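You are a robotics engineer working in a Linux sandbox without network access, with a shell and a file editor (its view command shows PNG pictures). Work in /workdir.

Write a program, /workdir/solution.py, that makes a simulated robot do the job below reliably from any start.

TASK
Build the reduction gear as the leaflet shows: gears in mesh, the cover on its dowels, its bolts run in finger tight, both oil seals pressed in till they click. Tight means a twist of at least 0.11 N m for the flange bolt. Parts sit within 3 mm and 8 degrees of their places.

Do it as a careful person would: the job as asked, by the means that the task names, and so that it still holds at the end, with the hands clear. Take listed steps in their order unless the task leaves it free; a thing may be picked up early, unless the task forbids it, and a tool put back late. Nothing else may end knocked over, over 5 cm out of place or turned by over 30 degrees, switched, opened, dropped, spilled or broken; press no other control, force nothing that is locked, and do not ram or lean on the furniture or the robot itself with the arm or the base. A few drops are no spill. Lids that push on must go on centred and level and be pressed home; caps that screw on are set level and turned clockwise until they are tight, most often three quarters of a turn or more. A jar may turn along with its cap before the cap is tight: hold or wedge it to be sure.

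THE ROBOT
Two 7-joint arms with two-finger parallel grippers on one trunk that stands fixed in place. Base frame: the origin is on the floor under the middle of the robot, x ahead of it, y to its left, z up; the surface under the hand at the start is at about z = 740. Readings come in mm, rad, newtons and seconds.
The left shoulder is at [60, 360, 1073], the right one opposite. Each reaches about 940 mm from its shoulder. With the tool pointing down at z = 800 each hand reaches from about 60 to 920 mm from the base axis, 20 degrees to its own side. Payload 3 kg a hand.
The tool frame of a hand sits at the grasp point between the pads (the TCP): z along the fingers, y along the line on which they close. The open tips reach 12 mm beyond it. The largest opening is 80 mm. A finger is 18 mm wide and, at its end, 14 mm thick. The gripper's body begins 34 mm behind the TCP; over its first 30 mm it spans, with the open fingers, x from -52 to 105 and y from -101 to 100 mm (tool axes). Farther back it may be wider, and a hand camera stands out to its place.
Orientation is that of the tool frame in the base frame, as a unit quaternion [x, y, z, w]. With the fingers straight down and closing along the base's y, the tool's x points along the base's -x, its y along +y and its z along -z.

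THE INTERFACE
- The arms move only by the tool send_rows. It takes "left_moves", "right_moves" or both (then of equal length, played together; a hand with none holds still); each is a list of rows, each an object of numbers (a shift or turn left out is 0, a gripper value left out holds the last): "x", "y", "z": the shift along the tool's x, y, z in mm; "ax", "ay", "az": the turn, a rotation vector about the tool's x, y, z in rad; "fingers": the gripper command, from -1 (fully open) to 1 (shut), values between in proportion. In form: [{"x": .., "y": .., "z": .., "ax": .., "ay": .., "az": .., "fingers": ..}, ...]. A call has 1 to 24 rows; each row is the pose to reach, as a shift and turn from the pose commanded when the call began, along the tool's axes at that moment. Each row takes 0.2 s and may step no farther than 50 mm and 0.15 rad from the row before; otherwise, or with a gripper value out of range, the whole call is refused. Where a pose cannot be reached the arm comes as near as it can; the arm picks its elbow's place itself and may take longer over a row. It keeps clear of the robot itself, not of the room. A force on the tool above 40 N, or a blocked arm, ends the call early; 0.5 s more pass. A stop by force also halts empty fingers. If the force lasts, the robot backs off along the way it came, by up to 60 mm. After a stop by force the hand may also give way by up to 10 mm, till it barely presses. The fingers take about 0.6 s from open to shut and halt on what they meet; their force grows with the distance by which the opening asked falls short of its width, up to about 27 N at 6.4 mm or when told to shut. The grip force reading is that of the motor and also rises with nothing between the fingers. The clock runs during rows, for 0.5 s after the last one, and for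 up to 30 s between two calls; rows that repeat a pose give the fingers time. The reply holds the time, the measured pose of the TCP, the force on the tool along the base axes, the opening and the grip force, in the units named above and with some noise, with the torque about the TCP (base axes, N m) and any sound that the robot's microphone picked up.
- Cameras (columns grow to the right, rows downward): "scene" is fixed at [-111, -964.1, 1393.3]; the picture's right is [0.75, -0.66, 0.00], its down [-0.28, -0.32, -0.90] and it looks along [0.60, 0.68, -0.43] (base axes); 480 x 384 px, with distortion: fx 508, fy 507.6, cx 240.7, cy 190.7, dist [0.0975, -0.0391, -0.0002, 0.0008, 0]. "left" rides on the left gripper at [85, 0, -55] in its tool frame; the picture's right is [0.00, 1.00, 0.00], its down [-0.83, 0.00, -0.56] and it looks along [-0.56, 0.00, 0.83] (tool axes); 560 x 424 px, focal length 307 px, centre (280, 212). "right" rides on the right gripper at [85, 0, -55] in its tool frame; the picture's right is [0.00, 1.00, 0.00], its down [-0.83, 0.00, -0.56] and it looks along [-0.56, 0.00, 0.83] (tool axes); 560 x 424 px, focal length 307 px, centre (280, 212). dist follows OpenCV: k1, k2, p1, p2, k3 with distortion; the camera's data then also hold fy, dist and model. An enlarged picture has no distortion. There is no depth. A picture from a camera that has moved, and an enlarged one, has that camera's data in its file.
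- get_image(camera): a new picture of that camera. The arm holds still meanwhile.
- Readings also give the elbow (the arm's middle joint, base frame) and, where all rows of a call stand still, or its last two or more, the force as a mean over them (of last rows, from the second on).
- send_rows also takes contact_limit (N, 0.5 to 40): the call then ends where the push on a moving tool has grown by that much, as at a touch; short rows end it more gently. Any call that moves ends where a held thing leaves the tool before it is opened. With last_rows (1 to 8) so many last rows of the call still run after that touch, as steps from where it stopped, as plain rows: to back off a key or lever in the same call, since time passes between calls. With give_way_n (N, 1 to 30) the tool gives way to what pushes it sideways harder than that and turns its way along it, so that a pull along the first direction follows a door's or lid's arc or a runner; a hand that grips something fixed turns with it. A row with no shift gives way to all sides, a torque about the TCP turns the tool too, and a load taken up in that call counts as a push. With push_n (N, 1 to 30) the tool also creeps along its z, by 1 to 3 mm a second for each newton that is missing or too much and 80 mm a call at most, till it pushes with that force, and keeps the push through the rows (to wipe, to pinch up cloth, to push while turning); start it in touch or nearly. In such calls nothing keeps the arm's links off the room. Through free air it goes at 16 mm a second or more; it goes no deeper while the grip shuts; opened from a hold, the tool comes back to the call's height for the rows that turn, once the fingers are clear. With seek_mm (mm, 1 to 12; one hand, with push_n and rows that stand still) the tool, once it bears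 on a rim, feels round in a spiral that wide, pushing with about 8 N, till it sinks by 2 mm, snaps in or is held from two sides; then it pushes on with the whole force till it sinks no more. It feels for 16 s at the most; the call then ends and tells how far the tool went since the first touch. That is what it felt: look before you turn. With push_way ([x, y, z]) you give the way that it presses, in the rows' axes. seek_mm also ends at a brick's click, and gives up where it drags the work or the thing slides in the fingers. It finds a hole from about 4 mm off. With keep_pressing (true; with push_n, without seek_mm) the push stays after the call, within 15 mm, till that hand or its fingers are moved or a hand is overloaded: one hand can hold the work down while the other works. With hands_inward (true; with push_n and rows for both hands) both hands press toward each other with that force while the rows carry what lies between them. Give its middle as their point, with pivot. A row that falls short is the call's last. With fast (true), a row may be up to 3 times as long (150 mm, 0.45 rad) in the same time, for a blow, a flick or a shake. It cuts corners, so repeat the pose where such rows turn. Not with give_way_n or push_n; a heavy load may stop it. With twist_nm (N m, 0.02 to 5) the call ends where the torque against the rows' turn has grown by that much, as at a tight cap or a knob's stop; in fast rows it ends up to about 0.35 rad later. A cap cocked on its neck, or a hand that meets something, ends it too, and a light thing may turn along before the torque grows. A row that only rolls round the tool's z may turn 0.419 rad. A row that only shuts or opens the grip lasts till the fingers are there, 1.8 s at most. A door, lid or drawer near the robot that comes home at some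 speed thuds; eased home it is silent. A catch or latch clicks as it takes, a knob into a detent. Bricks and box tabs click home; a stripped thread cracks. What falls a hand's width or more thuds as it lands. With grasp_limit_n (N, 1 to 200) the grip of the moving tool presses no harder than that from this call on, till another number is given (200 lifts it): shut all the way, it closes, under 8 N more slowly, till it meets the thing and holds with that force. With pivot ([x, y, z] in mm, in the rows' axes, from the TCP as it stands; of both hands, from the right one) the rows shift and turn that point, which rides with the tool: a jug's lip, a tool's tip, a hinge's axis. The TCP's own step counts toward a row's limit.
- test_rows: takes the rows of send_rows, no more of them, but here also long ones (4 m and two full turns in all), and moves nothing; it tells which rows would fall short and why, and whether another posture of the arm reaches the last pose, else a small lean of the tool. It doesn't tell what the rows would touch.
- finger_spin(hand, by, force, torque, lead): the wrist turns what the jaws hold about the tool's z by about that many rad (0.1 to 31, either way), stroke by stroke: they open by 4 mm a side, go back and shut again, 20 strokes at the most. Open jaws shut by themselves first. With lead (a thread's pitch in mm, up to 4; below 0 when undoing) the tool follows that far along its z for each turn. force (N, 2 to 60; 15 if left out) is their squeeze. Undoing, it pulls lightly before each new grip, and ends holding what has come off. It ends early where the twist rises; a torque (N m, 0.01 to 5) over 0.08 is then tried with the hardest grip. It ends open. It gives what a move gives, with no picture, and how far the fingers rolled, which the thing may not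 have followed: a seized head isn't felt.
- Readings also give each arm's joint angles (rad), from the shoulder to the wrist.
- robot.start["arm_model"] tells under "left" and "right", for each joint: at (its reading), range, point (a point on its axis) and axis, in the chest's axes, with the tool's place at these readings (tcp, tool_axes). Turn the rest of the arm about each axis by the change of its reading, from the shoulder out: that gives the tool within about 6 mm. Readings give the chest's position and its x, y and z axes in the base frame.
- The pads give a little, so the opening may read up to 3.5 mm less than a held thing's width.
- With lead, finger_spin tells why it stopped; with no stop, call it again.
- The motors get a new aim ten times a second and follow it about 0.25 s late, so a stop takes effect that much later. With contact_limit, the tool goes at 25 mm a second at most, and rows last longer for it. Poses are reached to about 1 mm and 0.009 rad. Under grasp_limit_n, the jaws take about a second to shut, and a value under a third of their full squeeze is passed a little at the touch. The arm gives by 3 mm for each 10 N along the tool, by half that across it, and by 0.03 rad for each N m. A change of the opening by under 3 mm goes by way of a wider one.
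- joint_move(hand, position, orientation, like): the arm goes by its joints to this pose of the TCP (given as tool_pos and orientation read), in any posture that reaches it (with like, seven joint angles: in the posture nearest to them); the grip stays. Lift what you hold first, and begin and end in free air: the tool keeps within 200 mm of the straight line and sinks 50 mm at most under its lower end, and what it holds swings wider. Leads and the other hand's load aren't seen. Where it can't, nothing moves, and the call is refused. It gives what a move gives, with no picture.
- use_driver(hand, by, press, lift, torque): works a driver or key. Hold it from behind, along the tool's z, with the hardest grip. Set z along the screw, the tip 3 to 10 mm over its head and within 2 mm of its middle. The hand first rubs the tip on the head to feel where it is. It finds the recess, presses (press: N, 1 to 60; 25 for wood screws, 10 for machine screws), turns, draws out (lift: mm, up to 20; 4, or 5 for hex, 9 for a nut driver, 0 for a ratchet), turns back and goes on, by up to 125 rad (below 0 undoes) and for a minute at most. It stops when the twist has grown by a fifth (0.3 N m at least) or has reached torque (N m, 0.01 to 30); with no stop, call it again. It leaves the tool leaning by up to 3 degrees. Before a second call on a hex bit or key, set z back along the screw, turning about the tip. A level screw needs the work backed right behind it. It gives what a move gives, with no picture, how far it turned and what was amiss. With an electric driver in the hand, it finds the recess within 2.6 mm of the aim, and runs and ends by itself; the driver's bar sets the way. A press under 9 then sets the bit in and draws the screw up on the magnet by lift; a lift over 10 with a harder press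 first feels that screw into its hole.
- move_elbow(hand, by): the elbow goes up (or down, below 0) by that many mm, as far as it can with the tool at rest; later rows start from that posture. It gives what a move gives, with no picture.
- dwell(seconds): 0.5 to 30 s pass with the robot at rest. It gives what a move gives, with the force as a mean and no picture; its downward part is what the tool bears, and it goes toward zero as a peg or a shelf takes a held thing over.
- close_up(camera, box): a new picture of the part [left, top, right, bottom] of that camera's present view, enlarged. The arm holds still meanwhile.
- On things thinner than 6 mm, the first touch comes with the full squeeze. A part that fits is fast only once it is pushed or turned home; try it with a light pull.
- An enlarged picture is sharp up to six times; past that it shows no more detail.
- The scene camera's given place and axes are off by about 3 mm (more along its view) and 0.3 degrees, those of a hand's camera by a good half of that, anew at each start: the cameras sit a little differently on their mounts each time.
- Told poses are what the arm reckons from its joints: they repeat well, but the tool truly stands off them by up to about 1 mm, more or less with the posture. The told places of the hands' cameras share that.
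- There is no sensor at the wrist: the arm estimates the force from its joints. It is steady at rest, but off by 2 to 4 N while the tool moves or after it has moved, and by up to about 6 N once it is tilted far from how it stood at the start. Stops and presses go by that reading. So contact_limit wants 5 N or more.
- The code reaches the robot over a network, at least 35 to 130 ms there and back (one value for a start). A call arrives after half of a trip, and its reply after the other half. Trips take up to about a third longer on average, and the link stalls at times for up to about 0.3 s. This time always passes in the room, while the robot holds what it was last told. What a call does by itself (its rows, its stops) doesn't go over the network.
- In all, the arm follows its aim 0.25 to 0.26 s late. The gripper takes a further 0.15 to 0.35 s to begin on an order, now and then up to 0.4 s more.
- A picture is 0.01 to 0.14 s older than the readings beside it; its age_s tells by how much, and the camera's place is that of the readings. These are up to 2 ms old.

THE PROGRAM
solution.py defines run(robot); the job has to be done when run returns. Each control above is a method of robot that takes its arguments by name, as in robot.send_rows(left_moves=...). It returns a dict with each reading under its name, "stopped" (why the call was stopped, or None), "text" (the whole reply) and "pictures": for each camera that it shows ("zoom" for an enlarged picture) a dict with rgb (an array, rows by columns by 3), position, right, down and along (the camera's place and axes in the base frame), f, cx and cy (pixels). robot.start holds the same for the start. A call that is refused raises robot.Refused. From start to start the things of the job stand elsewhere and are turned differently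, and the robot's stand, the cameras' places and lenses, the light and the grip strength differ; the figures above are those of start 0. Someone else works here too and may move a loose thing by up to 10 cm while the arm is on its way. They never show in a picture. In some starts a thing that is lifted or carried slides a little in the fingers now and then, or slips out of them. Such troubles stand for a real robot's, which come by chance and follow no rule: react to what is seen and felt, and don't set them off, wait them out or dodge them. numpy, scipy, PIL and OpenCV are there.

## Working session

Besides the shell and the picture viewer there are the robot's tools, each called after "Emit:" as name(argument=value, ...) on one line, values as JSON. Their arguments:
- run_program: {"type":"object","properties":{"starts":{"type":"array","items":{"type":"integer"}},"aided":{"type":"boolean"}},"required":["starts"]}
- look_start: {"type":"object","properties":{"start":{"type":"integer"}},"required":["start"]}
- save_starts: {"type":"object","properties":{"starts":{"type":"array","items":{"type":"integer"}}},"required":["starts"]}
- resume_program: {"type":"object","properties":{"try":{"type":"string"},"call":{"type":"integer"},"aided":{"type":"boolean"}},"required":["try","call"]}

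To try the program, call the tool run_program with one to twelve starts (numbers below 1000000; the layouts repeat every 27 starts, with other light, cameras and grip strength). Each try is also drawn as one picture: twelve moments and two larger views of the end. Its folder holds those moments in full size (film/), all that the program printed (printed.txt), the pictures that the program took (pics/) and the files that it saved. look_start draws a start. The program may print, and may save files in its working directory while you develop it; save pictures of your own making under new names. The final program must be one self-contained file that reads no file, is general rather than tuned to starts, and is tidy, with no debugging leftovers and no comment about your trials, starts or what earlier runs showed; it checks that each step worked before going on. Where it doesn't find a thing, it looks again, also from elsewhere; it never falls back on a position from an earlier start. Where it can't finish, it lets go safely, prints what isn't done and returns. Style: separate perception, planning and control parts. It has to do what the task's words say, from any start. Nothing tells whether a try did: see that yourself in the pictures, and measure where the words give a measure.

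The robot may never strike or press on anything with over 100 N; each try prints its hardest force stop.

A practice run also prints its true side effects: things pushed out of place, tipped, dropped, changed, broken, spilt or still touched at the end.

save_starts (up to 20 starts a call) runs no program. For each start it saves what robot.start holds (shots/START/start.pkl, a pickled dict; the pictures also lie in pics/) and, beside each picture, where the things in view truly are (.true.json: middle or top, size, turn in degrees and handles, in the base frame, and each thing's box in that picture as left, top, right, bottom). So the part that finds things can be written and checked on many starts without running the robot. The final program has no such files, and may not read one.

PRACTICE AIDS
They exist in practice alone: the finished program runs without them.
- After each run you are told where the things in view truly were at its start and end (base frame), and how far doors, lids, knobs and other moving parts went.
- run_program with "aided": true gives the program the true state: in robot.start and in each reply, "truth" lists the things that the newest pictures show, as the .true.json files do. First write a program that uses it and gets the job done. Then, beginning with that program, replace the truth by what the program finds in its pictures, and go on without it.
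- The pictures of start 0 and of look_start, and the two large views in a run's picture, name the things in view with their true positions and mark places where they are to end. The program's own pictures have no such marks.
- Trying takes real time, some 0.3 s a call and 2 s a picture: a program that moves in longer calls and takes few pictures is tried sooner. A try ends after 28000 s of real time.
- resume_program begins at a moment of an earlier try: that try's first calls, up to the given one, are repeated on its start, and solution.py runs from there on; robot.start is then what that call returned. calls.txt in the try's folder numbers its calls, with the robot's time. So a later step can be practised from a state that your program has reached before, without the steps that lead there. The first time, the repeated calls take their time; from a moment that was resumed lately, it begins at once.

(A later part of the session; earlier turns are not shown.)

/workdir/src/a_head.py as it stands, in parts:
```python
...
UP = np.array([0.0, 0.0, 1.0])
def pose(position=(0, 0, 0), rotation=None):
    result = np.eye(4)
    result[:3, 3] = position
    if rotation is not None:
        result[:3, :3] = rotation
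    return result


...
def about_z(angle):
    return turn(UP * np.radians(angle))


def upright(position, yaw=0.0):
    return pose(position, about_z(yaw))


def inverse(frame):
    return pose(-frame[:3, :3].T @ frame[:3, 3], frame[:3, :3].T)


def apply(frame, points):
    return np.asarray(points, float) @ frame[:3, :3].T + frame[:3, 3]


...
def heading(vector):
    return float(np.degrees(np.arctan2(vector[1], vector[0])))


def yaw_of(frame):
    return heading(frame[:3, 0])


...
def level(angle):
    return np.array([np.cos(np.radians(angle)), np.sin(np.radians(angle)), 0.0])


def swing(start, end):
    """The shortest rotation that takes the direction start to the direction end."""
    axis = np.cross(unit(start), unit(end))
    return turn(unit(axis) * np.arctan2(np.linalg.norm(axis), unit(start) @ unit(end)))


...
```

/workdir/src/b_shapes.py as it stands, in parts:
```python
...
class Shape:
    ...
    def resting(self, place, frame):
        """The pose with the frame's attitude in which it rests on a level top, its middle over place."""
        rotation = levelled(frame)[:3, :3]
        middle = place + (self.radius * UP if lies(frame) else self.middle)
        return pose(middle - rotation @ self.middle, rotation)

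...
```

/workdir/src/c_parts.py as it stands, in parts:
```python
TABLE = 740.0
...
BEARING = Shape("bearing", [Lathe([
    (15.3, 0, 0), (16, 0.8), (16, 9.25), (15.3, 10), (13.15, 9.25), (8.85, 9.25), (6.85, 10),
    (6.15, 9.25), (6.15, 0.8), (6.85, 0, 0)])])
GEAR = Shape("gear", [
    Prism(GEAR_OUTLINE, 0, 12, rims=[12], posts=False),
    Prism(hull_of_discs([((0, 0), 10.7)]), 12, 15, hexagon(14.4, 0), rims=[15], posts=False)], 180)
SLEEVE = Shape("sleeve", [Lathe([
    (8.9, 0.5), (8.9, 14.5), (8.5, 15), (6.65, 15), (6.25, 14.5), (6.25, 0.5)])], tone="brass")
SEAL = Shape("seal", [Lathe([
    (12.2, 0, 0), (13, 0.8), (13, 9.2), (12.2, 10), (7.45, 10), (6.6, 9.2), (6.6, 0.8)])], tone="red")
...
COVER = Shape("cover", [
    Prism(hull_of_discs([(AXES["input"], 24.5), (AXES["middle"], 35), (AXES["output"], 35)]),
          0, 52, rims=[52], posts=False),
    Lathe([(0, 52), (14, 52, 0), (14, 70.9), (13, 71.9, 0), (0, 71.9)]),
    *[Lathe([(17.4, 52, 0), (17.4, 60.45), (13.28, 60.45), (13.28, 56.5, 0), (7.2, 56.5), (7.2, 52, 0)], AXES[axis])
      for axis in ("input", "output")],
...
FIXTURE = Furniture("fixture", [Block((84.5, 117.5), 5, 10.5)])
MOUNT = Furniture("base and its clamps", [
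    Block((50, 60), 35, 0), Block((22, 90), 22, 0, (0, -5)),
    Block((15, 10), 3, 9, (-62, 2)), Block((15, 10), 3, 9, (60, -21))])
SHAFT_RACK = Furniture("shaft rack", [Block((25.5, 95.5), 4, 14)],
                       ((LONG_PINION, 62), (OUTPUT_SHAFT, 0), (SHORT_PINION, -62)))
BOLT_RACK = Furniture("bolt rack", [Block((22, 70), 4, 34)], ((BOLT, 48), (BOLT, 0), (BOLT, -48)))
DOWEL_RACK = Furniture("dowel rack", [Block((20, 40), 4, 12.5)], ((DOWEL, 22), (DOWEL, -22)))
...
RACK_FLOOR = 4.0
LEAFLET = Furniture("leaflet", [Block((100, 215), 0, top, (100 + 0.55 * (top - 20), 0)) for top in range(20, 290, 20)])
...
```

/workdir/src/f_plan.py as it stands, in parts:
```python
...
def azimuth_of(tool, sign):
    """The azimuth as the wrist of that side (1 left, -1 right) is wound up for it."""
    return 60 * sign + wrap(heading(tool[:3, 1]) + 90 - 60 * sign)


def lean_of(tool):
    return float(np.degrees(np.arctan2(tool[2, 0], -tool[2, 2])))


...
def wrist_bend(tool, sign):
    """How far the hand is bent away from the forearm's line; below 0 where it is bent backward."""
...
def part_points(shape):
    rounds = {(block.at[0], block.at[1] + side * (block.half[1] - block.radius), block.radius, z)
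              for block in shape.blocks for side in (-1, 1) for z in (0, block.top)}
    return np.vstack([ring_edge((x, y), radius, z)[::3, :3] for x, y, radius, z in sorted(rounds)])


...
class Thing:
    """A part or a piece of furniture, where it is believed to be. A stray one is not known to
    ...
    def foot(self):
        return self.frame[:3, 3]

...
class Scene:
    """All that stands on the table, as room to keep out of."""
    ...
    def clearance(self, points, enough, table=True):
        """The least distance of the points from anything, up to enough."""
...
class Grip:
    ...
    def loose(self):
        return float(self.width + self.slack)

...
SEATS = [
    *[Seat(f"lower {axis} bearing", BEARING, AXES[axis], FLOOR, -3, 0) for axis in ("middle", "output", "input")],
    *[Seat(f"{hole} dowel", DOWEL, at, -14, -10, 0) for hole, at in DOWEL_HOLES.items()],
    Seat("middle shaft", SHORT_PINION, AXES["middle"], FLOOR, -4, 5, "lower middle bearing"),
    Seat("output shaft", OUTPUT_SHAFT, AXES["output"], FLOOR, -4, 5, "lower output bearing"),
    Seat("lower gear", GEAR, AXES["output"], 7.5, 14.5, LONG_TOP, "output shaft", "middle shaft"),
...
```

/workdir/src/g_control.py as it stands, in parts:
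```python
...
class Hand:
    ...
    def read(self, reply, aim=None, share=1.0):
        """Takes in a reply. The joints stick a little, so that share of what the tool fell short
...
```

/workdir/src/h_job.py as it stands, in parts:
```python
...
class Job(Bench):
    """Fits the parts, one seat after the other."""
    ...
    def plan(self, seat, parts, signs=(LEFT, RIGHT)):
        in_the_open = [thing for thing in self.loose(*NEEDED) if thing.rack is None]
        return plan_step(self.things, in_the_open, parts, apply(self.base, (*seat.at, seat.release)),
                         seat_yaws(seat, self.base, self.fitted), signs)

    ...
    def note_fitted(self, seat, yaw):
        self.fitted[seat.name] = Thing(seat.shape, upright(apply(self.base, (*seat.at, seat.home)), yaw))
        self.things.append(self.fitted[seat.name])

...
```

```bash
cd /workdir; sed -n 240,520p src/h_*.py; cat dev/lib.py dev/t_plan.py dev/ed.py dev/last.sh
```

```text
        """Gets the hand empty and clear of things; a part that it holds goes onto the table."""
        if hand.load is None:
            hand.set_gap(min(max(hand.gap, 12) + 8, OPEN))
            hand.nudge(40 * UP, step=15)
            return
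        load, scene = hand.load, Scene(self.things)
        stops = free_stops(self.things, Thing(load.shape, hand.tool @ load.held), (0,))
        tools = (scene.raised(stop @ inverse(load.held), hand_points(round(load.grip.loose)), 2) for stop in stops)
        tool = next((tool for tool in tools if scene.strain(tool, load.grip.loose, hand.sign) < 60), None)
        if tool is None:
            raise Trouble(f"there is no room to put the {load.shape.name} down")
        self.set_down(hand, tool)


class Job(Bench):
    """Fits the parts, one seat after the other."""

    def __init__(self, robot):
        super().__init__(robot)
        self.done = []

    def fitted_for(self, hand):
        """The fitted parts by name, each with its pose as that hand would see it."""
        return {name: (part.kind, hand.base @ inverse(self.base) @ part.frame) for name, part in self.fitted.items()}

    def plan(self, seat, parts, signs=(LEFT, RIGHT)):
        in_the_open = [thing for thing in self.loose(*NEEDED) if thing.rack is None]
        return plan_step(self.things, in_the_open, parts, apply(self.base, (*seat.at, seat.release)),
                         seat_yaws(seat, self.base, self.fitted), signs)

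    # ---- putting a part in

    def find_entry(self, hand, seat):
        """Looks at the seat; returns where the part's foot is to enter it."""
        fitted, nominal = self.fitted_for(hand), apply(hand.base, (*seat.at, seat.entry))
        shape, frame = fitted.pop(seat.guide, (BASE, hand.base))
        mouth = apply(inverse(frame), nominal)
        if shape in (BASE, COVER):
            pivot = np.array([*mouth[:2], min(mouth[2], shape.height)])
            view = hand.look(apply(frame, pivot + ring_edge((0, 0), 48, 0)[::20, :3]))
            belief = Belief(frame, (1, 1, 0.6), (0.05, 0.05, 0.1), pivot)
        else:
            view = hand.look(box_points(shape, frame, 4))
            belief = Belief(frame, (0.7, 0.7, 0.6), (0.5, 0.5, 5 if shape.period else 0.01))
        fit = refine([view], shape, frame, belief, [(hand.load.shape, hand.tool @ hand.load.held), *fitted.values()])
        return apply(fit.frame, mouth) if fit.score > 0.3 else nominal

    def yaw_near(self, seat, yaw):
        choices = seat_yaws(seat, self.base, self.fitted)
        if choices is None:
            return yaw
        yaws, costs = choices
        return yaws[np.argmin(costs + (wrap(yaws - yaw) / 2) ** 2)]

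    def lower_in(self, hand, seat, entry):
        """Lowers the part from the pose entry to where it is let go. Where it sticks at the entry
        it is tried a little aside, and where teeth or flats stick, a little turned."""
        depth = seat.entry - seat.release - hand.load.grip.early
        goal = shifted(entry, -depth * UP) @ inverse(hand.load.held)
        high = hand.lower(goal, (depth + 12, depth + 6, depth + 1.5, 0))
        if high > 1.2:
            high = hand.lower(goal)
        trials = [shifted(goal, 1.3 * level(angle)) for angle in (0, 180, 60, 240, 120, 300)] if high > depth - 3 else []
        if seat.shape is GEAR or seat.mate:
            twists = [turned(goal, about_z(side * twist), entry[:3, 3]) for twist in (2.5, 5, 8, 12) for side in (1, -1)]
            trials = twists + trials if depth < 15 else trials + twists
        for trial in trials:
            if high < 1.2:
                break
            hand.nudge(2.5 * UP)
            hand.move(shifted(trial, (high + 2.5) * UP))
            high = hand.lower(trial)
        return high < 1.2

    def insert(self, hand, seat, move):
        """Brings the held part into its seat and lets go; returns the pose that it should have there."""
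        load = hand.load
        hover = upright(apply(hand.base, (*seat.at, seat.entry + HOVER)), yaw_of(move.target))
        self.travel(hand, hover @ inverse(load.held))
        spin = load.shape.period / 2 if lies(move.part.frame) else 6
        for _ in range(3):
            view = hand.look(box_points(load.shape, hand.tool @ load.held, 5))
            load.held = fit_held(view, load.shape, load.held, load.grip.height + 5, spin).frame
            entry = upright(self.find_entry(hand, seat), self.yaw_near(seat, yaw_of(hand.tool @ load.held)))
            if self.lower_in(hand, seat, entry):
                home = upright(entry[:3, 3] + (seat.home - seat.entry) * UP, yaw_of(hand.tool @ load.held))
                self.let_go(hand, seat.entry - seat.release - load.grip.early)
                return home
            hand.move(shifted(entry, HOVER * UP) @ inverse(load.held), step=10)
        raise Trouble(f"the {load.shape.name} does not go in")

    # ---- making sure that it is home

    def look_at_seat(self, hand, seat, home):
        """The pose of the part in its seat, or None if it shows there from no side."""
        others = [(SLAB, hand.base), *self.fitted_for(hand).values()]
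        heights = np.arange(-3, min(seat.entry - seat.home, 20) + 3, 1.0)
        swivels = [None] * (lean_of(hand.tool) > 0 and apart(hand.place, home[:3, 3]) < 30) + [10, 70]
        for swivel in swivels:
            if swivel is not None:
                self.face(hand, apply(home, UP * seat.shape.height), 130 + seat.shape.radius, swivel)
            fit = fit_seated(hand.look(box_points(seat.shape, home, 4)), seat.shape, home, heights, others)
            if fit.score > 0.42:
                return fit.frame
        return None

    def press(self, seat, swivel=0):
        """Presses the part down with the fingertips, astride a shaft that comes through it."""
        shape = seat.shape
        gap = {SEAL: 16, BEARING: 16, GEAR: 24, SLEEVE: 14}.get(shape, 4)
        top = 12 if shape is GEAR else shape.height
        tips = [Grip(lean, top, 12 * np.sin(np.radians(lean)) - 9 * np.cos(np.radians(lean)), gap) for lean in (8, 16, 24, 32)]
        foot = apply(self.base, (*seat.at, seat.home))
        others = [thing for thing in self.things if thing.kind in (MOUNT, COVER) or apart(thing.foot, foot) > 2]
        stance = plan_stance(others, [foot], tips, gap, (0, swivel))
        if stance is not None:
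            sign, grip, azimuth = stance
            hand = self.call_on(sign)
            tool = grip.tool(pose(apply(hand.base, (*seat.at, seat.home))), azimuth + swivel)
            self.travel(hand, shifted(tool, 30 * UP), gap)
            hand.lower(tool, (seat.entry - seat.home - top + 3, 3) if shape is SEAL else (3,))
            hand.push_down(PRESS_N)
            hand.move(shifted(tool, 30 * UP), step=10)

    def note_fitted(self, seat, yaw):
        self.fitted[seat.name] = Thing(seat.shape, upright(apply(self.base, (*seat.at, seat.home)), yaw))
        self.things.append(self.fitted[seat.name])

    def confirm(self, hand, seat, home):
        """Sees that the part sits in its seat, and presses it down if it stayed high."""
        frame = self.look_at_seat(hand, seat, home)
        if frame is not None and frame[2, 3] > home[2, 3] + SEATED_WITHIN:
            self.press(seat)
            frame = self.look_at_seat(self.call_on(hand.sign), seat, home)
        if frame is None:
            raise Trouble(f"the {seat.shape.name} is not in its seat")
        if frame[2, 3] > home[2, 3] + SEATED_WITHIN:
            self.things.append(Thing(seat.shape, frame, stray=True))
            raise Trouble(f"the {seat.shape.name} stays too high")
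        self.note_fitted(seat, yaw_of(frame))

    def seals_home(self):
        """A seal snaps as it goes home, and pops if it comes out again."""
        return self.sounds.count("snap") - self.sounds.count("pop")

    def click_in(self, seat):
        seals = [other for other in SEATS[:SEATS.index(seat) + 1] if other.shape is SEAL]
        for swivel in (0, 60, -60, 90):
            for seal in seals[::-1] if swivel else [seat]:
                self.press(seal, swivel)
                if self.seals_home() >= len(seals):
                    return self.note_fitted(seat, 0)
        raise Trouble("the seal does not click")

    # ---- running a bolt in

    def find_head(self, hand, seat):
        """The pose of the bolt in its hole."""
        frame = hand.base @ pose((*seat.at, 0))
        view = hand.look(apply(frame, corners_of((-13, -13, 54), (13, 13, 74))))
        fit = fit_bolt(view, frame, [self.fitted_for(hand)["cover"]])
        return fit.frame if fit.score > 0.3 else None

    def run_in(self, seat):
        """Turns the bolt about its own axis, a sixth of a turn to a grip. It is tight when its head
        is down and a turn that starts square on its flats forces the fingers apart."""
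        bolt = self.fitted[seat.name]
        feet = [apply(self.base, (*seat.at, height)) for height in (seat.home, BOLT_TIGHT)]
        stance = plan_stance([thing for thing in self.things if thing is not bolt], feet, GRIPS[BOLT], BOLT_GAP, span(35, 5))
        if stance is None:
            raise Trouble("no arm has room to turn the bolt")
        sign, grip, middle = stance
        hand, resisted = self.call_on(sign), False
        down = hand.base[2, 3] + BOLT_TIGHT

        def resists(foot, start, end):
            foot[2] = max(foot[2] - (start - end) / 360 * BOLT_PITCH, down)
            return bool(hand.move(grip.tool(pose(foot), end), rest=0)) or hand.gap > grip.width - 0.25

        for attempt in range(7):
            self.travel(hand, grip.tool(hand.base @ pose((*seat.at, 22)), middle + 10 * (attempt % 2)), BOLT_GAP)
            frame = self.find_head(hand, seat)
            if frame is None:
                continue
            foot, last = frame[:3, 3].copy(), resisted and frame[2, 3] < down + 2
            start = middle + min(10 + wrap(yaw_of(frame) + grip.phase - middle - 10, 60), 35)
            hand.lower(grip.tool(pose(foot), start), (12, 4, 0))
            for _ in range(1 if last else 36):
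                hand.set_gap(0, BOLT_GRIP_N)
                half = max(start - 24, middle - 35) if last else max(start - 30, middle - 30)
                resisted = resists(foot, start, half) or (not last and resists(foot, half, middle - 30))
                if resisted or last:
                    break
                start = middle + 30
                hand.move(hand.aim, grip.tool(pose(foot), start), gap=BOLT_GAP)
            hand.move(hand.aim, shifted(hand.aim, 22 * UP), gap=BOLT_GAP, step=10)
            if last and resisted:
                bolt.frame = pose(feet[1])
                return
        raise Trouble("the bolt does not get tight")

    # ---- the steps

    def advance(self, hand, seat, move):
        """Carries out the move, as planned anew once the part has been looked at."""
        part = move.part
        self.inspect(hand, move)
        move = self.plan(seat, [part] if part.kind is seat.shape else self.loose(seat.shape), [hand.sign])
        if move is None or move.part is not part:
            return
        self.pick(hand, move)
        if move.detour:
            self.set_down(hand, move.target @ inverse(hand.load.held))
        else:
            self.secure(hand, seat, self.insert(hand, seat, move))

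    def secure(self, hand, seat, home):
        if seat.shape is SEAL:
            self.click_in(seat)
        else:
            self.confirm(hand, seat, home)

    def recover(self, hand, seat, shape):
        """After a trouble with a part of that shape: it may have fallen into its seat, or anywhere."""
        home = hand.base @ pose((*seat.at, seat.home))
        over_seat = apart(hand.place, home[:3, 3]) < 40
        self.free_hand(hand)
        if over_seat and self.lacks(seat.shape) and self.look_at_seat(hand, seat, home) is not None:
            with suppress(Trouble):
                return self.secure(hand, seat, home)
        self.search(shape, hand.sign)

    def fit(self, seat):
        """Gets a part into the seat. One that strayed is used first, as it may be in the way."""
        for _ in range(10):
            if self.lacks(seat.shape):
                self.search(seat.shape, LEFT)
            parts = self.loose(seat.shape)
            strays = [part for part in parts if part.stray]
            move = (strays and self.plan(seat, strays[:1])) or self.plan(seat, [part for part in parts if not part.stray] or parts[-1:])
            if move is None:
                raise Trouble(f"no arm can bring the {seat.shape.name} to its place")
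            hand = self.call_on(move.sign)
            try:
                self.advance(hand, seat, move)
            except Trouble as trouble:
                print(f"{seat.name}: {trouble}")
                self.recover(hand, seat, move.part.kind)
            if seat.name in self.fitted:
                return
        raise Trouble(f"the {seat.shape.name} could not be fitted")

    def mount(self, seat):
        self.fit(seat)
        if seat.shape is BOLT:
            self.run_in(seat)
        self.done.append(seat.name)

    def withdraw(self):
        """Leaves both hands empty and clear of the work."""
        for hand in sorted(self.hands.values(), key=lambda hand: hand.place[2]):
            try:
                if hand.load is not None or hand.place[2] < TABLE + 110:
                    self.free_hand(hand)
                self.park(hand)
            except Trouble as trouble:
                print(f"while withdrawing: {trouble}")


def run(robot):
    job = Job(robot)
    try:
        job.survey()
        for seat in SEATS:
            job.mount(seat)
    except Trouble as trouble:
        print(f"Stopped: {trouble}.")
    job.withdraw()
    undone = [seat.name for seat in SEATS if seat.name not in job.done]
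    print(f"Not done: {', '.join(undone)}." if undone else "The gear is built.")
import sys,glob,pickle,json,os
_src=''.join(open(f).read() for f in sorted(glob.glob('/workdir/src/[a-y]_*.py')))
exec(compile(_src,'all','exec'))
from PIL import Image
np.set_printoptions(precision=2,suppress=True,linewidth=170)
def corr(dl):
    dl=np.array(dl,float);return pose(dl[:3],turn(-dl[3:]/1000))
ML=corr([-0.91,-1.57,0.8,-0.11,-0.92,3.06]);MR=corr([-1.01,-0.2,-0.12,-0.43,-1.48,3.71])
def loadpic(f):
    if f.endswith('.pkl'): return pickle.load(open(f,'rb'))
    d=json.load(open(f[:-4]+'.json'));d['rgb']=np.array(Image.open(f).convert('RGB'));return d
def overlay(view,shape,frame,others=(),sc=1.0,crop=False,text=None):
    im=np.clip(255*(view.rgb/255.)**.8,0,255).astype(np.uint8)
    im=cv2.resize(im,None,fx=sc,fy=sc,interpolation=cv2.INTER_CUBIC)
    P,D=visible_edges(view,shape,frame,others)
    if len(P):
        o=apply(frame,P);u=view.project(o);off,su=view.nearest_edges(u,view.normals(o,D@frame[:3,:3].T),2)
        u=(u+.5)*sc-.5
        for p,s in zip(u,su*np.exp(-(off/2)**2)): cv2.circle(im,tuple(int(a) for a in np.round(p*16)),12,(0,255,0) if s>.4 else (255,0,0),-1,cv2.LINE_AA,4)
        if crop:
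            a=np.maximum(u.min(0)-20,0).astype(int);b=(u.max(0)+20).astype(int);im=im[a[1]:b[1],a[0]:b[0]].copy()
    if text: cv2.putText(im,text,(3,13),0,0.45,(255,255,0),1)
    return im
def sheet(ims,out,W=1900):
    rows=[[]];w=0
    for i in ims:
        if w+i.shape[1]>W and rows[-1]: rows.append([]);w=0
        rows[-1].append(i);w+=i.shape[1]
    H=[max(i.shape[0] for i in r) for r in rows];M=np.zeros((sum(H),max(sum(i.shape[1] for i in r) for r in rows),3),np.uint8);y=0
    for r,h in zip(rows,H):
        x=0
        for i in r: M[y:y+i.shape[0],x:x+i.shape[1]]=i;x+=i.shape[1]
        y+=h
    Image.fromarray(M).save(out)
def loadview(f,M=None):
    v=View.__new__(View);v.__dict__=pickle.load(open(f,'rb'))
    if M is not None: v.camera=v.told@M
    return v
def label(im,t):
    im=im.copy();cv2.putText(im,t,(3,13),0,0.45,(255,255,0),1);return im
def truth(st): return json.load(open(f'/workdir/shots/{st}/pics/000_scene.true.json'))['things']
KINDS = {k.name: k for k in list(globals().values()) if isinstance(k, (Shape, Furniture))}
class Unpk(pickle.Unpickler):
    def persistent_load(s, name): return KINDS[name]
def loadstate(name):
    st = Unpk(open(f'/workdir/runs/{name}.state', 'rb')).load()
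    st['things'] = [Thing(**t) for t in st['things']]; st['fitted'] = {k: st['things'][i] for k, i in st['fitted'].items()}
    return st
from lib import *
import time
B=upright((790,0,764));D=5
def at(xy,h): return apply(B,(*xy,h))
fixed=[Thing(FIXTURE,upright((790,-5,740))),Thing(MOUNT,B),Thing(LEAFLET,upright((885,50,740)))]
def report(name,things,shape,foot,grips,signs=(1,-1)):
    sc=Scene(fixed+things+[Thing(shape,upright(foot))])
    for g in grips:
        for s in signs:
            r=[(a,sc.strain(g.tool(foot,a),g.loose+6,s)) for a in span(150,10)]
            r=[f'{a:.0f}:{c:.0f}' for a,c in r if c<1e3]
            print(name,'L' if s>0 else 'R',g.lean,g.height,g.ahead,' '.join(r))
T=[]
def put(S,xy,h): T.append(Thing(S,upright(at(xy,h))))
A=AXES
put(BEARING,A['output'],-D);put(BEARING,A['input'],-D)
t=time.time();report('bearing mid',T,BEARING,at(A['middle'],-D+2),[Grip(15,4,-2,32)]);print(time.time()-t)
put(BEARING,A['middle'],-D)
for k in DOWEL_HOLES: report('dowel '+k,T,DOWEL,at(DOWEL_HOLES[k],-10),[Grip(l,14,0,8) for l in (15,25)],(-1,));put(DOWEL,DOWEL_HOLES[k],-12)
report('out',T,OUTPUT_SHAFT,at(A['output'],-D),[Grip(15,62,0,12)],(1,));put(OUTPUT_SHAFT,A['output'],-D)
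report('short',T,SHORT_PINION,at(A['middle'],-D),[Grip(15,40,0,12)],(1,));put(SHORT_PINION,A['middle'],-D)
for up in (0,7): report(f'gear1+{up}',T,GEAR,at(A['output'],-D+12.5+up),[Grip(l,2,u,55.6) for l,u in ((32,6),(38,5),(44,5))])
put(GEAR,A['output'],-D+12.5)
report('gear2',T,GEAR,at(A['middle'],-D+27.5+3),[Grip(l,2,u,55.6) for l,u in ((20,0),(32,4))],(1,));put(GEAR,A['middle'],-D+27.5)
report('sleeve',T,SLEEVE,at(A['output'],-D+27.5+15),[Grip(l,3,0,17.8) for l in (20,35)],(-1,));put(SLEEVE,A['output'],-D+27.5)
report('long',T,LONG_PINION,at(A['input'],-D),[Grip(15,62,0,12)],(1,));put(LONG_PINION,A['input'],-D)
report('upper mid',T,BEARING,at(A['middle'],-D+42.5),[Grip(15,2,-2,32)],(1,));put(BEARING,A['middle'],-D+42.5)
for k in ('output','input'): report('upper '+k,T,BEARING,at(A[k],-D+42.5+2),[Grip(15,2,-2,32)],(1,));put(BEARING,A[k],-D+42.5)
report('cover',T,COVER,at((0,0),0),[Grip(l,h,0,26) for l,h in ((15,55),(20,55),(20,61))],(-1,));put(COVER,(0,0),0)
for k in BOLT_HOLES: report('bolt '+k,T,BOLT,at(BOLT_HOLES[k],-3),[Grip(l,61,0,13) for l in (0,6,12,18)])
for k in ('output','input'): report('seal '+k,T,SEAL,at(A[k],58),[Grip(l,3,-2,26) for l in (15,25)],(-1,))
def sub(f,a,b,n=1):
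    f='/workdir/src/'+f if '/' not in f else f
    s=open(f).read(); assert a in s,(f,a); open(f,'w').write(s.replace(a,b,n))
def between(f,a,b,new):
    f='/workdir/src/'+f if '/' not in f else f
    s=open(f).read(); i=s.index(a); j=s.index(b,i+1) if b else len(s); open(f,'w').write(s[:i]+new+s[j:])
#!/bin/bash
cd /workdir; d=$(ls -d runs/* | tail -1); [ -n "$2" ] && d=$(ls -d runs/$2* | tail -1); echo $d; cut -c1-${1:-260} $d/log.txt
```

```bash
cd /workdir; cat > dev/t_names.py <<'E'
import sys,glob,dis,builtins,types,re,ast
src=''.join(open(f).read() for f in sorted(glob.glob('/workdir/src/[a-y]_*.py')))
code=compile(src,'all','exec');G={};exec(code,G)
used=set();attrs=set()
def walk(c):
    for i in dis.get_instructions(c):
        if i.opname in('LOAD_GLOBAL','LOAD_NAME'):
            used.add(i.argval)
            if i.opname=='LOAD_GLOBAL' and i.argval not in G and not hasattr(builtins,i.argval): print('undefined',i.argval,c.co_name)
        if i.opname in('LOAD_ATTR','LOAD_METHOD'): attrs.add(i.argval)
    for k in c.co_consts:
        if isinstance(k,types.CodeType): walk(k)
walk(code)
print('unused',[k for k in G if k not in used and not k.startswith('__')])
for n in ast.walk(ast.parse(src)):
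    if isinstance(n,ast.ClassDef):
        for f in n.body:
            if isinstance(f,ast.FunctionDef) and f.name not in attrs and not f.name.startswith('__'): print('unused method',n.name,f.name)
    if isinstance(n,ast.FunctionDef):
        st={x.id for x in ast.walk(n) if isinstance(x,ast.Name) and isinstance(x.ctx,ast.Store)}|{a.arg for a in n.args.args}
        ld={x.id for x in ast.walk(n) if isinstance(x,ast.Name) and isinstance(x.ctx,ast.Load)}
        if st-ld-{'_','self'}: print('unused local',n.name,st-ld-{'_','self'})
print('longest line',max(map(len,src.split('\n'))), 'lines >120:',sum(len(l)>120 for l in src.split('\n')))
E
python dev/t_names.py; ls shots; python -c "
import json
for t in json.load(open('shots/0/pics/000_scene.true.json'))['things']: print(t)" | cut -c1-250; cat dev/t_stance.py | head -50; ls runs
```

```text
unused ['run']
unused local edges {'eye'}
unused local matches {'score'}
longest line 137 lines >120: 24
0
1
10
11
12
13
14
15
16
17
18
19
2
3
4
5
6
7
8
9
{'name': 'shaft bearing', 'centre': [620.0, 62.0, 745.0], 'size': [32.0, 32.0, 10.0], 'yaw': -61.0, 'tilt': 0, 'foot_top_z': [740.0, 750.0], 'box': [191, 204, 202, 212]}
{'name': 'shaft bearing', 'centre': [682.0, 181.0, 745.0], 'size': [32.0, 32.0, 10.0], 'yaw': -107.0, 'tilt': 0, 'foot_top_z': [740.0, 750.0], 'box': [184, 183, 195, 192]}
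{'name': 'shaft bearing', 'centre': [765.0, 180.0, 745.0], 'size': [32.0, 32.0, 10.0], 'yaw': -81.0, 'tilt': 0, 'foot_top_z': [740.0, 750.0], 'box': [206, 177, 217, 183]}
{'name': 'shaft bearing', 'centre': [700.0, 246.0, 745.0], 'size': [32.0, 32.0, 10.0], 'yaw': -123.0, 'tilt': 0, 'foot_top_z': [740.0, 750.0], 'box': [177, 175, 187, 183]}
{'name': 'shaft bearing', 'centre': [587.0, 311.0, 745.0], 'size': [32.0, 32.0, 10.0], 'yaw': -123.0, 'tilt': 0, 'foot_top_z': [740.0, 750.0], 'box': [134, 179, 145, 186]}
{'name': 'shaft bearing', 'centre': [625.0, 213.0, 745.0], 'size': [32.0, 32.0, 10.0], 'yaw': -109.0, 'tilt': 0, 'foot_top_z': [740.0, 750.0], 'box': [162, 186, 173, 193]}
{'name': 'long pinion shaft', 'centre': [826.0, 296.0, 788.0], 'size': [27.0, 27.0, 88.0], 'yaw': -86.0, 'tilt': 0, 'foot_top_z': [744.0, 832.0], 'box': [200, 139, 209, 163]}
{'name': 'short pinion shaft', 'centre': [835.0, 173.0, 771.0], 'size': [27.0, 27.0, 53.0], 'yaw': -86.0, 'tilt': 0, 'foot_top_z': [744.0, 797.0], 'box': [225, 159, 234, 173]}
{'name': 'output shaft', 'centre': [830.0, 235.0, 788.0], 'size': [20.0, 20.0, 88.0], 'yaw': -86.0, 'tilt': 0, 'foot_top_z': [744.0, 832.0], 'box': [213, 144, 220, 168]}
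{'name': 'large gear', 'centre': [680.0, 426.0, 747.0], 'size': [56.0, 55.0, 15.0], 'yaw': -55.0, 'tilt': 0, 'foot_top_z': [740.0, 755.0], 'box': [137, 159, 155, 169]}
{'name': 'large gear', 'centre': [858.0, 432.0, 747.0], 'size': [56.0, 55.0, 15.0], 'yaw': -112.0, 'tilt': 0, 'foot_top_z': [740.0, 755.0], 'box': [180, 147, 196, 155]}
{'name': 'spacer sleeve', 'centre': [868.0, -373.0, 747.0], 'size': [18.0, 18.0, 15.0], 'yaw': -71.0, 'tilt': 0, 'foot_top_z': [740.0, 755.0], 'box': [378, 233, 386, 242]}
{'name': 'gear cover', 'centre': [828.0, -247.0, 776.0], 'size': [173.0, 100.0, 72.0], 'yaw': -88.0, 'tilt': 0, 'foot_top_z': [740.0, 812.0], 'box': [306, 196, 363, 239]}
{'name': 'dowel pin', 'centre': [683.0, -183.0, 758.0], 'size': [8.0, 8.0, 28.0], 'yaw': -85.0, 'tilt': 0, 'foot_top_z': [744.0, 772.0], 'box': [273, 224, 276, 232]}
{'name': 'dowel pin', 'centre': [687.0, -226.0, 758.0], 'size': [8.0, 8.0, 28.0], 'yaw': -85.0, 'tilt': 0, 'foot_top_z': [744.0, 772.0], 'box': [286, 229, 290, 238]}
{'name': 'flange bolt', 'centre': [729.0, -294.0, 779.0], 'size': [17.0, 17.0, 70.0], 'yaw': -119.0, 'tilt': 0, 'foot_top_z': [744.0, 814.0], 'box': [318, 219, 325, 236]}
from lib import *
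st=loadstate('026_start0/s15');B=st['base']
things=st['things']+[Thing(LONG_PINION,B@pose((0,38.3,-5)))]
for seat in seats()[15:18]:
    feet=[apply(B,(*seat.at,h)) for h in (seat.release,seat.home)]
    print(seat.name,plan_stance(things,feet,seat.grips,19,span(35,5)))
    things.append(Thing(BOLT,upright(feet[1])))
002_start1
003_start0
004_start0
005_start0
006_start0
007_start0
008_start0
008_start1
008_start2
009_start0
010_start0
010_start3
010_start4
010_start5
010_start6
010_start7
011_start0
012_start0
013_start0
014_start0
015_start0
016_start0
017_start0
018_start0
019_start0
020_start0
021_start6
022_start0
023_start0
024_start0
025_start0
026_start0
027_start27
027_start28
027_start29
027_start30
027_start31
027_start32
027_start33
027_start34
```

```bash
cd /workdir; python - <<'E'
import json
for st in (0,9):
  T=json.load(open(f'shots/{st}/pics/000_scene.true.json'))['things']
  print([(t['name'],t['centre'],t['yaw']) for t in T[12:]])
E
ls shots/9/pics; ls runs/027_start31 | head -40; ls runs/027_start*/drop* runs/02[04]*/drop* | head -60
```

```text
[('gear cover', [828.0, -247.0, 776.0], -88.0), ('dowel pin', [683.0, -183.0, 758.0], -85.0), ('dowel pin', [687.0, -226.0, 758.0], -85.0), ('flange bolt', [729.0, -294.0, 779.0], -119.0)]
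[('gear cover', [876.0, -256.0, 776.0], -88.0), ('dowel pin', [654.0, -89.0, 758.0], -68.0), ('dowel pin', [670.0, -130.0, 758.0], -68.0), ('flange bolt', [742.0, -190.0, 779.0], -69.0)]
000_left.json
000_left.png
000_left.true.json
000_right.json
000_right.png
000_right.true.json
000_scene.json
000_scene.png
000_scene.true.json
calls.txt
drop0_0.pkl
drop0_1.pkl
drop0_2.pkl
drop0_3.pkl
drop0_4.pkl
drop14_0.pkl
drop14_1.pkl
drop14_2.pkl
drop14_3.pkl
drop14_4.pkl
drop9_0.pkl
drop9_1.pkl
drop9_2.pkl
drop9_3.pkl
drop9_4.pkl
film
film.png
log.txt
pics
printed.txt
s00.state
s02.state
s03.state
s04.state
s05.state
s06.state
s07.state
s08.state
s09.state
s11.state
s12.state
s13.state
s14.state
solution.py
v0040_0.jpg
v0040_0.pkl
v0044_1.jpg
v0044_1.pkl
v0063_2.jpg
runs/027_start29/drop12_0.pkl
runs/027_start29/drop12_1.pkl
runs/027_start29/drop12_2.pkl
runs/027_start29/drop12_3.pkl
runs/027_start29/drop12_4.pkl
runs/027_start30/drop15_0.pkl
runs/027_start30/drop15_1.pkl
runs/027_start30/drop15_2.pkl
runs/027_start30/drop15_3.pkl
runs/027_start30/drop15_4.pkl
runs/027_start30/drop3_0.pkl
runs/027_start30/drop3_1.pkl
runs/027_start30/drop3_2.pkl
runs/027_start30/drop3_3.pkl
runs/027_start30/drop3_4.pkl
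runs/027_start30/drop4_0.pkl
runs/027_start30/drop4_1.pkl
runs/027_start30/drop4_2.pkl
runs/027_start30/drop4_3.pkl
runs/027_start30/drop4_4.pkl
runs/027_start31/drop0_0.pkl
runs/027_start31/drop0_1.pkl
runs/027_start31/drop0_2.pkl
runs/027_start31/drop0_3.pkl
runs/027_start31/drop0_4.pkl
runs/027_start31/drop14_0.pkl
runs/027_start31/drop14_1.pkl
runs/027_start31/drop14_2.pkl
runs/027_start31/drop14_3.pkl
runs/027_start31/drop14_4.pkl
runs/027_start31/drop9_0.pkl
runs/027_start31/drop9_1.pkl
runs/027_start31/drop9_2.pkl
runs/027_start31/drop9_3.pkl
runs/027_start31/drop9_4.pkl
runs/027_start32/drop0_0.pkl
runs/027_start32/drop0_1.pkl
runs/027_start32/drop0_2.pkl
runs/027_start32/drop0_3.pkl
runs/027_start32/drop0_4.pkl
runs/027_start32/drop3_0.pklls: cannot access 'runs/02[04]*/drop*': No such file or directory
```

```bash
cd /workdir; cat > dev/t_plan.py <<'E'
from lib import *
import time
NAMES={'shaft bearing':BEARING,'large gear':GEAR,'spacer sleeve':SLEEVE,'gear cover':COVER}
def alltruth(st):
    out=[]
    for c in ('scene','left','right'):
        for t in json.load(open(f'/workdir/shots/{st}/pics/000_{c}.true.json'))['things']:
            if not any(t['name']==o['name'] and t['centre']==o['centre'] for o in out): out.append(t)
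    return out
def layout(st):
    B=upright((790,0,764));T=alltruth(st)
    things=[Thing(MOUNT,B),Thing(FIXTURE,upright((790,-5,740))),Thing(LEAFLET,upright((900,50,740)))]
    by=lambda n:[np.array(t['centre']) for t in T if t['name']==n]
    for t in T:
        s=NAMES.get(t['name'],SEAL if 'seal' in t['name'] else None)
        if s is COVER:
            y=t['yaw']+90; things.append(Thing(s,upright(np.array([*t['centre'][:2],740])+about_z(y)@(0,5,0),y)))
        elif s: things.append(Thing(s,upright((*t['centre'][:2],740),t['yaw'])))
    def rack(R,c,yaw):
        f=upright((*c[:2],740),yaw);things.append(Thing(R,f))
        things.extend(Thing(s,f@pose((0,y,RACK_FLOOR)),R) for s,y in R.slots)
    rack(SHAFT_RACK,by('output shaft')[0],heading(by('long pinion shaft')[0]-by('short pinion shaft')[0])-90)
    d=by('dowel pin');rack(DOWEL_RACK,np.mean(d,0),heading(d[0]-d[-1])-90)
    b=by('flange bolt');y=[t['yaw'] for t in T if t['name']=='flange bolt'][0]+90
    rack(BOLT_RACK,np.mean(b,0) if len(b)==3 else b[0]-48*level(y+90),y)
    return B,things
def simulate(B,things,fitted=None,only=None,say=print):
    job=Job.__new__(Job);job.things=things;job.base=B;job.fitted=fitted or {};out=[]
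    for i,seat in enumerate(SEATS):
        if seat.name in job.fitted: continue
        if only is not None and i>only: break
        if not job.loose(seat.shape): out.append(f'{i}:none');job.note_fitted(seat,0);continue
        for k in range(5):
            t=time.time();m=job.plan(seat,job.loose(seat.shape));t=time.time()-t
            if m is None: out.append(f'{i}:FAIL({t:.0f}s)');job.things.remove(job.loose(seat.shape)[0]);job.note_fitted(seat,0);break
            out.append(f"{i}:{'L' if m.sign>0 else 'R'}{m.strain:.0f}"+(f'[detour {m.part.kind.name} {m.part.foot[:2].round()}->{m.target[:2,3].round()} lean {m.grip.lean}]' if m.detour else '')+(f'({t:.0f}s)' if t>2 else ''))
            job.things.remove(m.part)
            if m.detour: job.things.append(Thing(m.part.kind,m.target))
            else: job.note_fitted(seat,yaw_of(m.target));break
    return ' '.join(out)
if __name__=='__main__':
    for st in map(int,sys.argv[1:]):
        t=time.time();print(st,simulate(*layout(st)),round(time.time()-t),flush=True)
E
cd dev; (python t_plan.py 0 1 2 3 4 5 6 7 8 9 > /tmp/p1.txt 2>&1 & python t_plan.py 10 11 12 13 14 15 16 17 18 19 > /tmp/p2.txt 2>&1; wait); cat /tmp/p1.txt /tmp/p2.txt
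```

```text
0 0:L22 1:L26 2:L24 3:R27 4:R23 5:L24 6:L23 7:L42 8:L25 9:R29 10:L22 11:L23 12:L23 13:L22 14:R35 15:R38 16:R38 17:R51 18:none 19:none 9
1 0:L22 1:L26 2:L24 3:L25 4:R23 5:L24 6:L23 7:L39 8:L33 9:R22 10:L22 11:L23 12:L23 13:L22 14:R33 15:R38 16:R38 17:R50 18:none 19:none 8
2 0:L22 1:L26 2:L24 3:R27 4:R23 5:L24 6:L23 7:L58 8:L25 9:R22 10:L22 11:L23 12:L23 13:L22 14:R35 15:R38 16:R38 17:R51 18:none 19:none 9
3 0:L22 1:R26 2:L24 3:R28 4:R23 5:L24 6:L23 7:L37 8:L25 9:R23 10:L22 11:L23 12:L23 13:L22 14:R35 15:R38 16:R38 17:R50 18:none 19:none 8
4 0:L22 1:L26 2:L24 3:R28 4:R23 5:L24 6:L23 7:L43 8:L25 9:R36 10:L22 11:L23 12:L23 13:L22 14:R28 15:R38 16:R38 17:R51 18:none 19:none 9
5 0:L22 1:L26 2:L24 3:R28 4:R23 5:L24 6:L23 7:L35 8:L27 9:R22 10:L22 11:L23 12:L23 13:L22 14:R30 15:R38 16:R38 17:R52 18:none 19:none 9
6 0:L22 1:L26 2:L24 3:R27 4:R23 5:L24 6:L23 7:L39 8:L25 9:R22 10:L22 11:L23 12:L23 13:L22 14:R35 15:R38 16:R38 17:R51 18:none 19:none 8
7 0:L22 1:R25 2:L24 3:R27 4:R23 5:L24 6:L23 7:L39 8:L25 9:R22 10:L22 11:L23 12:L23 13:L22 14:R33 15:R38 16:R39 17:R51 18:none 19:none 9
8 0:L22 1:L26 2:L24 3:L27 4:R23 5:L24 6:L23 7:L34 8:L25 9:R22 10:L22 11:L23 12:L23 13:L22 14:R35 15:R38 16:R38 17:R51 18:none 19:none 12
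9 0:L22 1:L26 2:L24 3:L26 4:R23 5:L24 6:L23 7:L42 8:L28[detour gear [921. 385.]->[835. 405.] lean 32] 8:L27 9:R22 10:L22 11:L23 12:L23 13:L22 14:R35 15:R38 16:R38 17:R50 18:none 19:none 12
10 0:L22 1:L26 2:L24 3:R28 4:R23 5:L24 6:L23 7:L37 8:L25 9:R31[detour cover [ 846. -264.]->[610. -90.] lean 20](5s) 9:R36 10:L22 11:L23 12:L23 13:L22 14:R27 15:R38 16:R38 17:R51 18:none 19:none 15
11 0:L22 1:R25 2:L24 3:L26 4:R23 5:L24 6:L23 7:L37 8:L36 9:R22 10:L22 11:L23 12:L23 13:L26 14:R35 15:R38 16:R38 17:R50 18:none 19:none 9
12 0:L22 1:L26 2:L24 3:L25 4:R23 5:L24 6:L23 7:L50 8:L25 9:R22 10:L22 11:L23 12:L23 13:L22 14:R50 15:R38 16:R39 17:R51 18:none 19:none 9
13 0:L22 1:R26 2:L24 3:R27 4:R23 5:L24 6:L23 7:L48 8:L25 9:R23 10:L22 11:L23 12:L23 13:L22 14:R28 15:R38 16:R38 17:R51 18:none 19:none 12
14 0:L22(2s) 1:L26 2:L24 3:R28 4:R23 5:L24 6:L23 7:L39 8:L29 9:R22 10:L22 11:L23 12:L23 13:L22 14:R35 15:R38 16:R38 17:R51 18:none 19:none 11
15 0:L22 1:L26 2:L24 3:R28 4:R23 5:L24 6:L23 7:L35 8:L36 9:R22 10:L22 11:L23 12:L23 13:L22 14:R35 15:R38 16:R38 17:R51 18:none 19:none 7
16 0:L22(3s) 1:L26 2:L24 3:L24 4:R23 5:L24 6:L23 7:L51 8:L25 9:R25 10:L22 11:L23 12:L23 13:L22 14:R35 15:R38 16:R38 17:R50 18:none 19:none 12
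17 0:L22(3s) 1:L26 2:L24 3:L25 4:R23 5:L24 6:L23 7:L37 8:L25 9:R31 10:L22 11:L23 12:L23 13:L22 14:R35 15:R38 16:R38 17:R51 18:none 19:none 9
18 0:L22(2s) 1:L26 2:L24 3:R28 4:R23 5:L24 6:L23 7:L37 8:L26 9:R25 10:L22 11:L23 12:L23 13:L22 14:R35 15:R38 16:R38 17:R52 18:none 19:none 11
19 0:L22(2s) 1:L26 2:L24 3:R28 4:R23 5:L24 6:L23 7:L47 8:L25 9:R22 10:L22 11:L23 12:L23 13:L22 14:R33 15:R38 16:R38 17:R51 18:none 19:none 10
```

```bash
cd /workdir; cat > dev/t_lying.py <<'E'
from t_plan import *
rng=np.random.default_rng(int(sys.argv[1]))
for n in range(int(sys.argv[2])):
    st=rng.integers(20);i=[3,4,5,6,9,10,15,16,17][n%9];seat=SEATS[i]
    B,things=layout(st);job=Job.__new__(Job);job.things=things;job.base=B;job.fitted={}
    for s in SEATS[:i]:
        job.things.remove(job.loose(s.shape)[0]);job.note_fitted(s,0)
    p=job.loose(seat.shape)[0];job.things.remove(p)
    sc=Scene(job.things)
    while True:
        at=p.foot+rng.uniform(0,.6)*(B[:3,3]-p.foot)+rng.normal(0,45,3);at[2]=TABLE
        h=rng.uniform(-180,180)
        f=seat.shape.resting(at,pose(rotation=swing(UP,level(h))))
        if sc.clearance(apply(f,part_points(seat.shape)),5,table=False)>=0.5 and at[0]>550: break
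    part=Thing(seat.shape,f);job.things.append(part);out=[]
    for k in range(4):
        t=time.time();m=job.plan(seat,[part]);t=time.time()-t
        if m is None: out.append(f'FAIL({t:.0f}s)');break
        pl=m.target@inverse(m.part.frame)@m.pick
        out.append(f"{'L' if m.sign>0 else 'R'}{m.strain:.0f} pick az{azimuth_of(m.pick,m.sign):.0f} lean{lean_of(m.pick):.0f} b{wrist_bend(m.pick,m.sign):.0f} place az{azimuth_of(pl,m.sign):.0f} lean{lean_of(pl):.0f} b{wrist_bend(pl,m.sign):.0f}"+(f' [detour {m.part.kind.name} ->{m.target[:2,3].round()}]' if m.detour else '')+(f'({t:.0f}s)' if t>2 else ''))
        if not m.detour: break
        m.part.frame=m.target
    print(st,seat.name,at[:2].round(),round(h),' | '.join(out),flush=True)
E
cd dev; (timeout 500 python t_lying.py 1 27 > /tmp/p1.txt 2>&1 & timeout 500 python t_lying.py 2 27 > /tmp/p2.txt 2>&1; wait); cat /tmp/p1.txt /tmp/p2.txt | sort -k2,3
```

```text
0 far bolt [ 752. -407.] 17 FAIL(19s)
10 far bolt [ 678. -204.] -106 FAIL(12s)
11 far bolt [ 683. -380.] -67 FAIL(0s)
16 far bolt [ 703. -243.] 86 FAIL(0s)
7 far bolt [ 720. -419.] 132 FAIL(20s)
8 far bolt [ 717. -167.] -156 FAIL(0s)
1 input shaft [741. 305.] -76 FAIL(0s)
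1 input shaft [842. 271.] 113 FAIL(0s)
12 input shaft [797. 139.] 160 L19 pick az-20 lean24 b8 place az60 lean24 b41 [detour long pinion shaft ->[722. 173.]] | L49 pick az60 lean50 b60 place az80 lean-40 b63
13 input shaft [711. 276.] -104 L22 pick az-6 lean15 b14 place az-6 lean15 b13 [detour bearing ->[655.  90.]] | L22 pick az76 lean50 b62 place az80 lean-40 b63
2 input shaft [705. 184.] 172 R39 pick az-8 lean50 b41 place az-112 lean-40 b31
2 input shaft [774. 182.] -104 L45 pick az76 lean50 b76 place az80 lean-40 b63
11 left dowel [627. -32.] 64 R29 pick az-116 lean10 b49 place az24 lean10 b18 [detour dowel ->[623.   6.]] | L36 pick az24 lean50 b45 place az124 lean-40 b24
16 left dowel [ 596. -153.] 82 R26 pick az-98 lean10 b34 place az22 lean10 b8 [detour dowel ->[ 623. -175.]] | L49 pick az22 lean50 b53 place az120 lean-40 b26
19 left dowel [678. -81.] 61 FAIL(0s)
4 left dowel [621. -34.] -156 L33 pick az24 lean50 b46 place az100 lean-40 b42
7 left dowel [ 654. -128.] 45 FAIL(0s)
9 left dowel [665. -68.] -17 FAIL(0s)
11 middle shaft [721. 146.] -159 L12 pick az21 lean10 b26 place az1 lean10 b16 [detour short pinion shaft ->[681. 135.]] | R30 pick az1 lean50 b34 place az-84 lean-40 b58
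12 middle shaft [744. 151.] 39 L13 pick az39 lean10 b37 place az139 lean10 b44 [detour short pinion shaft ->[675. 118.]] | R35 pick az-41 lean50 b69 place az-84 lean-40 b58
13 middle shaft [754. 178.] 146 L5 pick az-34 lean10 b25 place az86 lean10 b48 [detour short pinion shaft ->[747. 206.]] | L27 pick az86 lean50 b82 place az84 lean-40 b58
5 middle shaft [687. 196.] 157 FAIL(0s)
5 middle shaft [804. 146.] 33 FAIL(0s)
9 middle shaft [748. 124.] -172 R56 pick az8 lean50 b24 place az-84 lean-40 b58
0 near bolt [ 765. -173.] 150 FAIL(0s)
10 near bolt [ 732. -278.] 110 FAIL(0s)
12 near bolt [ 818. -201.] -11 FAIL(13s)
13 near bolt [ 747. -158.] 150 FAIL(0s)
16 near bolt [ 829. -213.] -19 FAIL(11s)
9 near bolt [ 856. -250.] 41 FAIL(0s)
1 near dowel [ 589. -148.] 104 R48 pick az-76 lean50 b64 place az-84 lean-40 b51
10 near dowel [ 698. -135.] 81 FAIL(0s)
16 near dowel [612. -55.] -108 FAIL(0s)
18 near dowel [691. -20.] 103 FAIL(0s)
19 near dowel [ 650. -161.] -160 FAIL(0s)
5 near dowel [ 662. -141.] 22 R57 pick az-158 lean10 b49 place az-118 lean10 b42 [detour dowel ->[ 649. -192.]] | R55 pick az-118 lean50 b97 place az-84 lean-40 b51
10 output shaft [791. 207.] 91 FAIL(0s)
13 output shaft [821. 202.] 173 FAIL(0s)
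3 output shaft [817. 180.] -178 FAIL(0s)
7 output shaft [759. 154.] -19 FAIL(0s)
7 output shaft [763. 220.] 120 L21 pick az120 lean10 b52 place az160 lean10 b48 [detour output shaft ->[741. 165.]] | R38 pick az-20 lean50 b53 place az-80 lean-40 b63
8 output shaft [850. 204.] 148 FAIL(0s)
0 right bolt [ 788. -249.] -38 FAIL(10s)
10 right bolt [ 739. -175.] 161 FAIL(19s)
12 right bolt [ 843. -193.] -168 FAIL(19s)
16 right bolt [690. -60.] -92 FAIL(0s)
17 right bolt [ 623. -207.] 81 FAIL(20s)
8 right bolt [ 701. -146.] 15 FAIL(0s)
0 sleeve [ 875. -334.] 84 FAIL(0s)
1 sleeve [ 755. -278.] 136 FAIL(0s)
11 sleeve [ 709. -190.] 63 FAIL(0s)
11 sleeve [ 877. -172.] 64 FAIL(0s)
17 sleeve [ 866. -380.] -77 FAIL(0s)
6 sleeve [ 848. -453.] 69 FAIL(0s)
```

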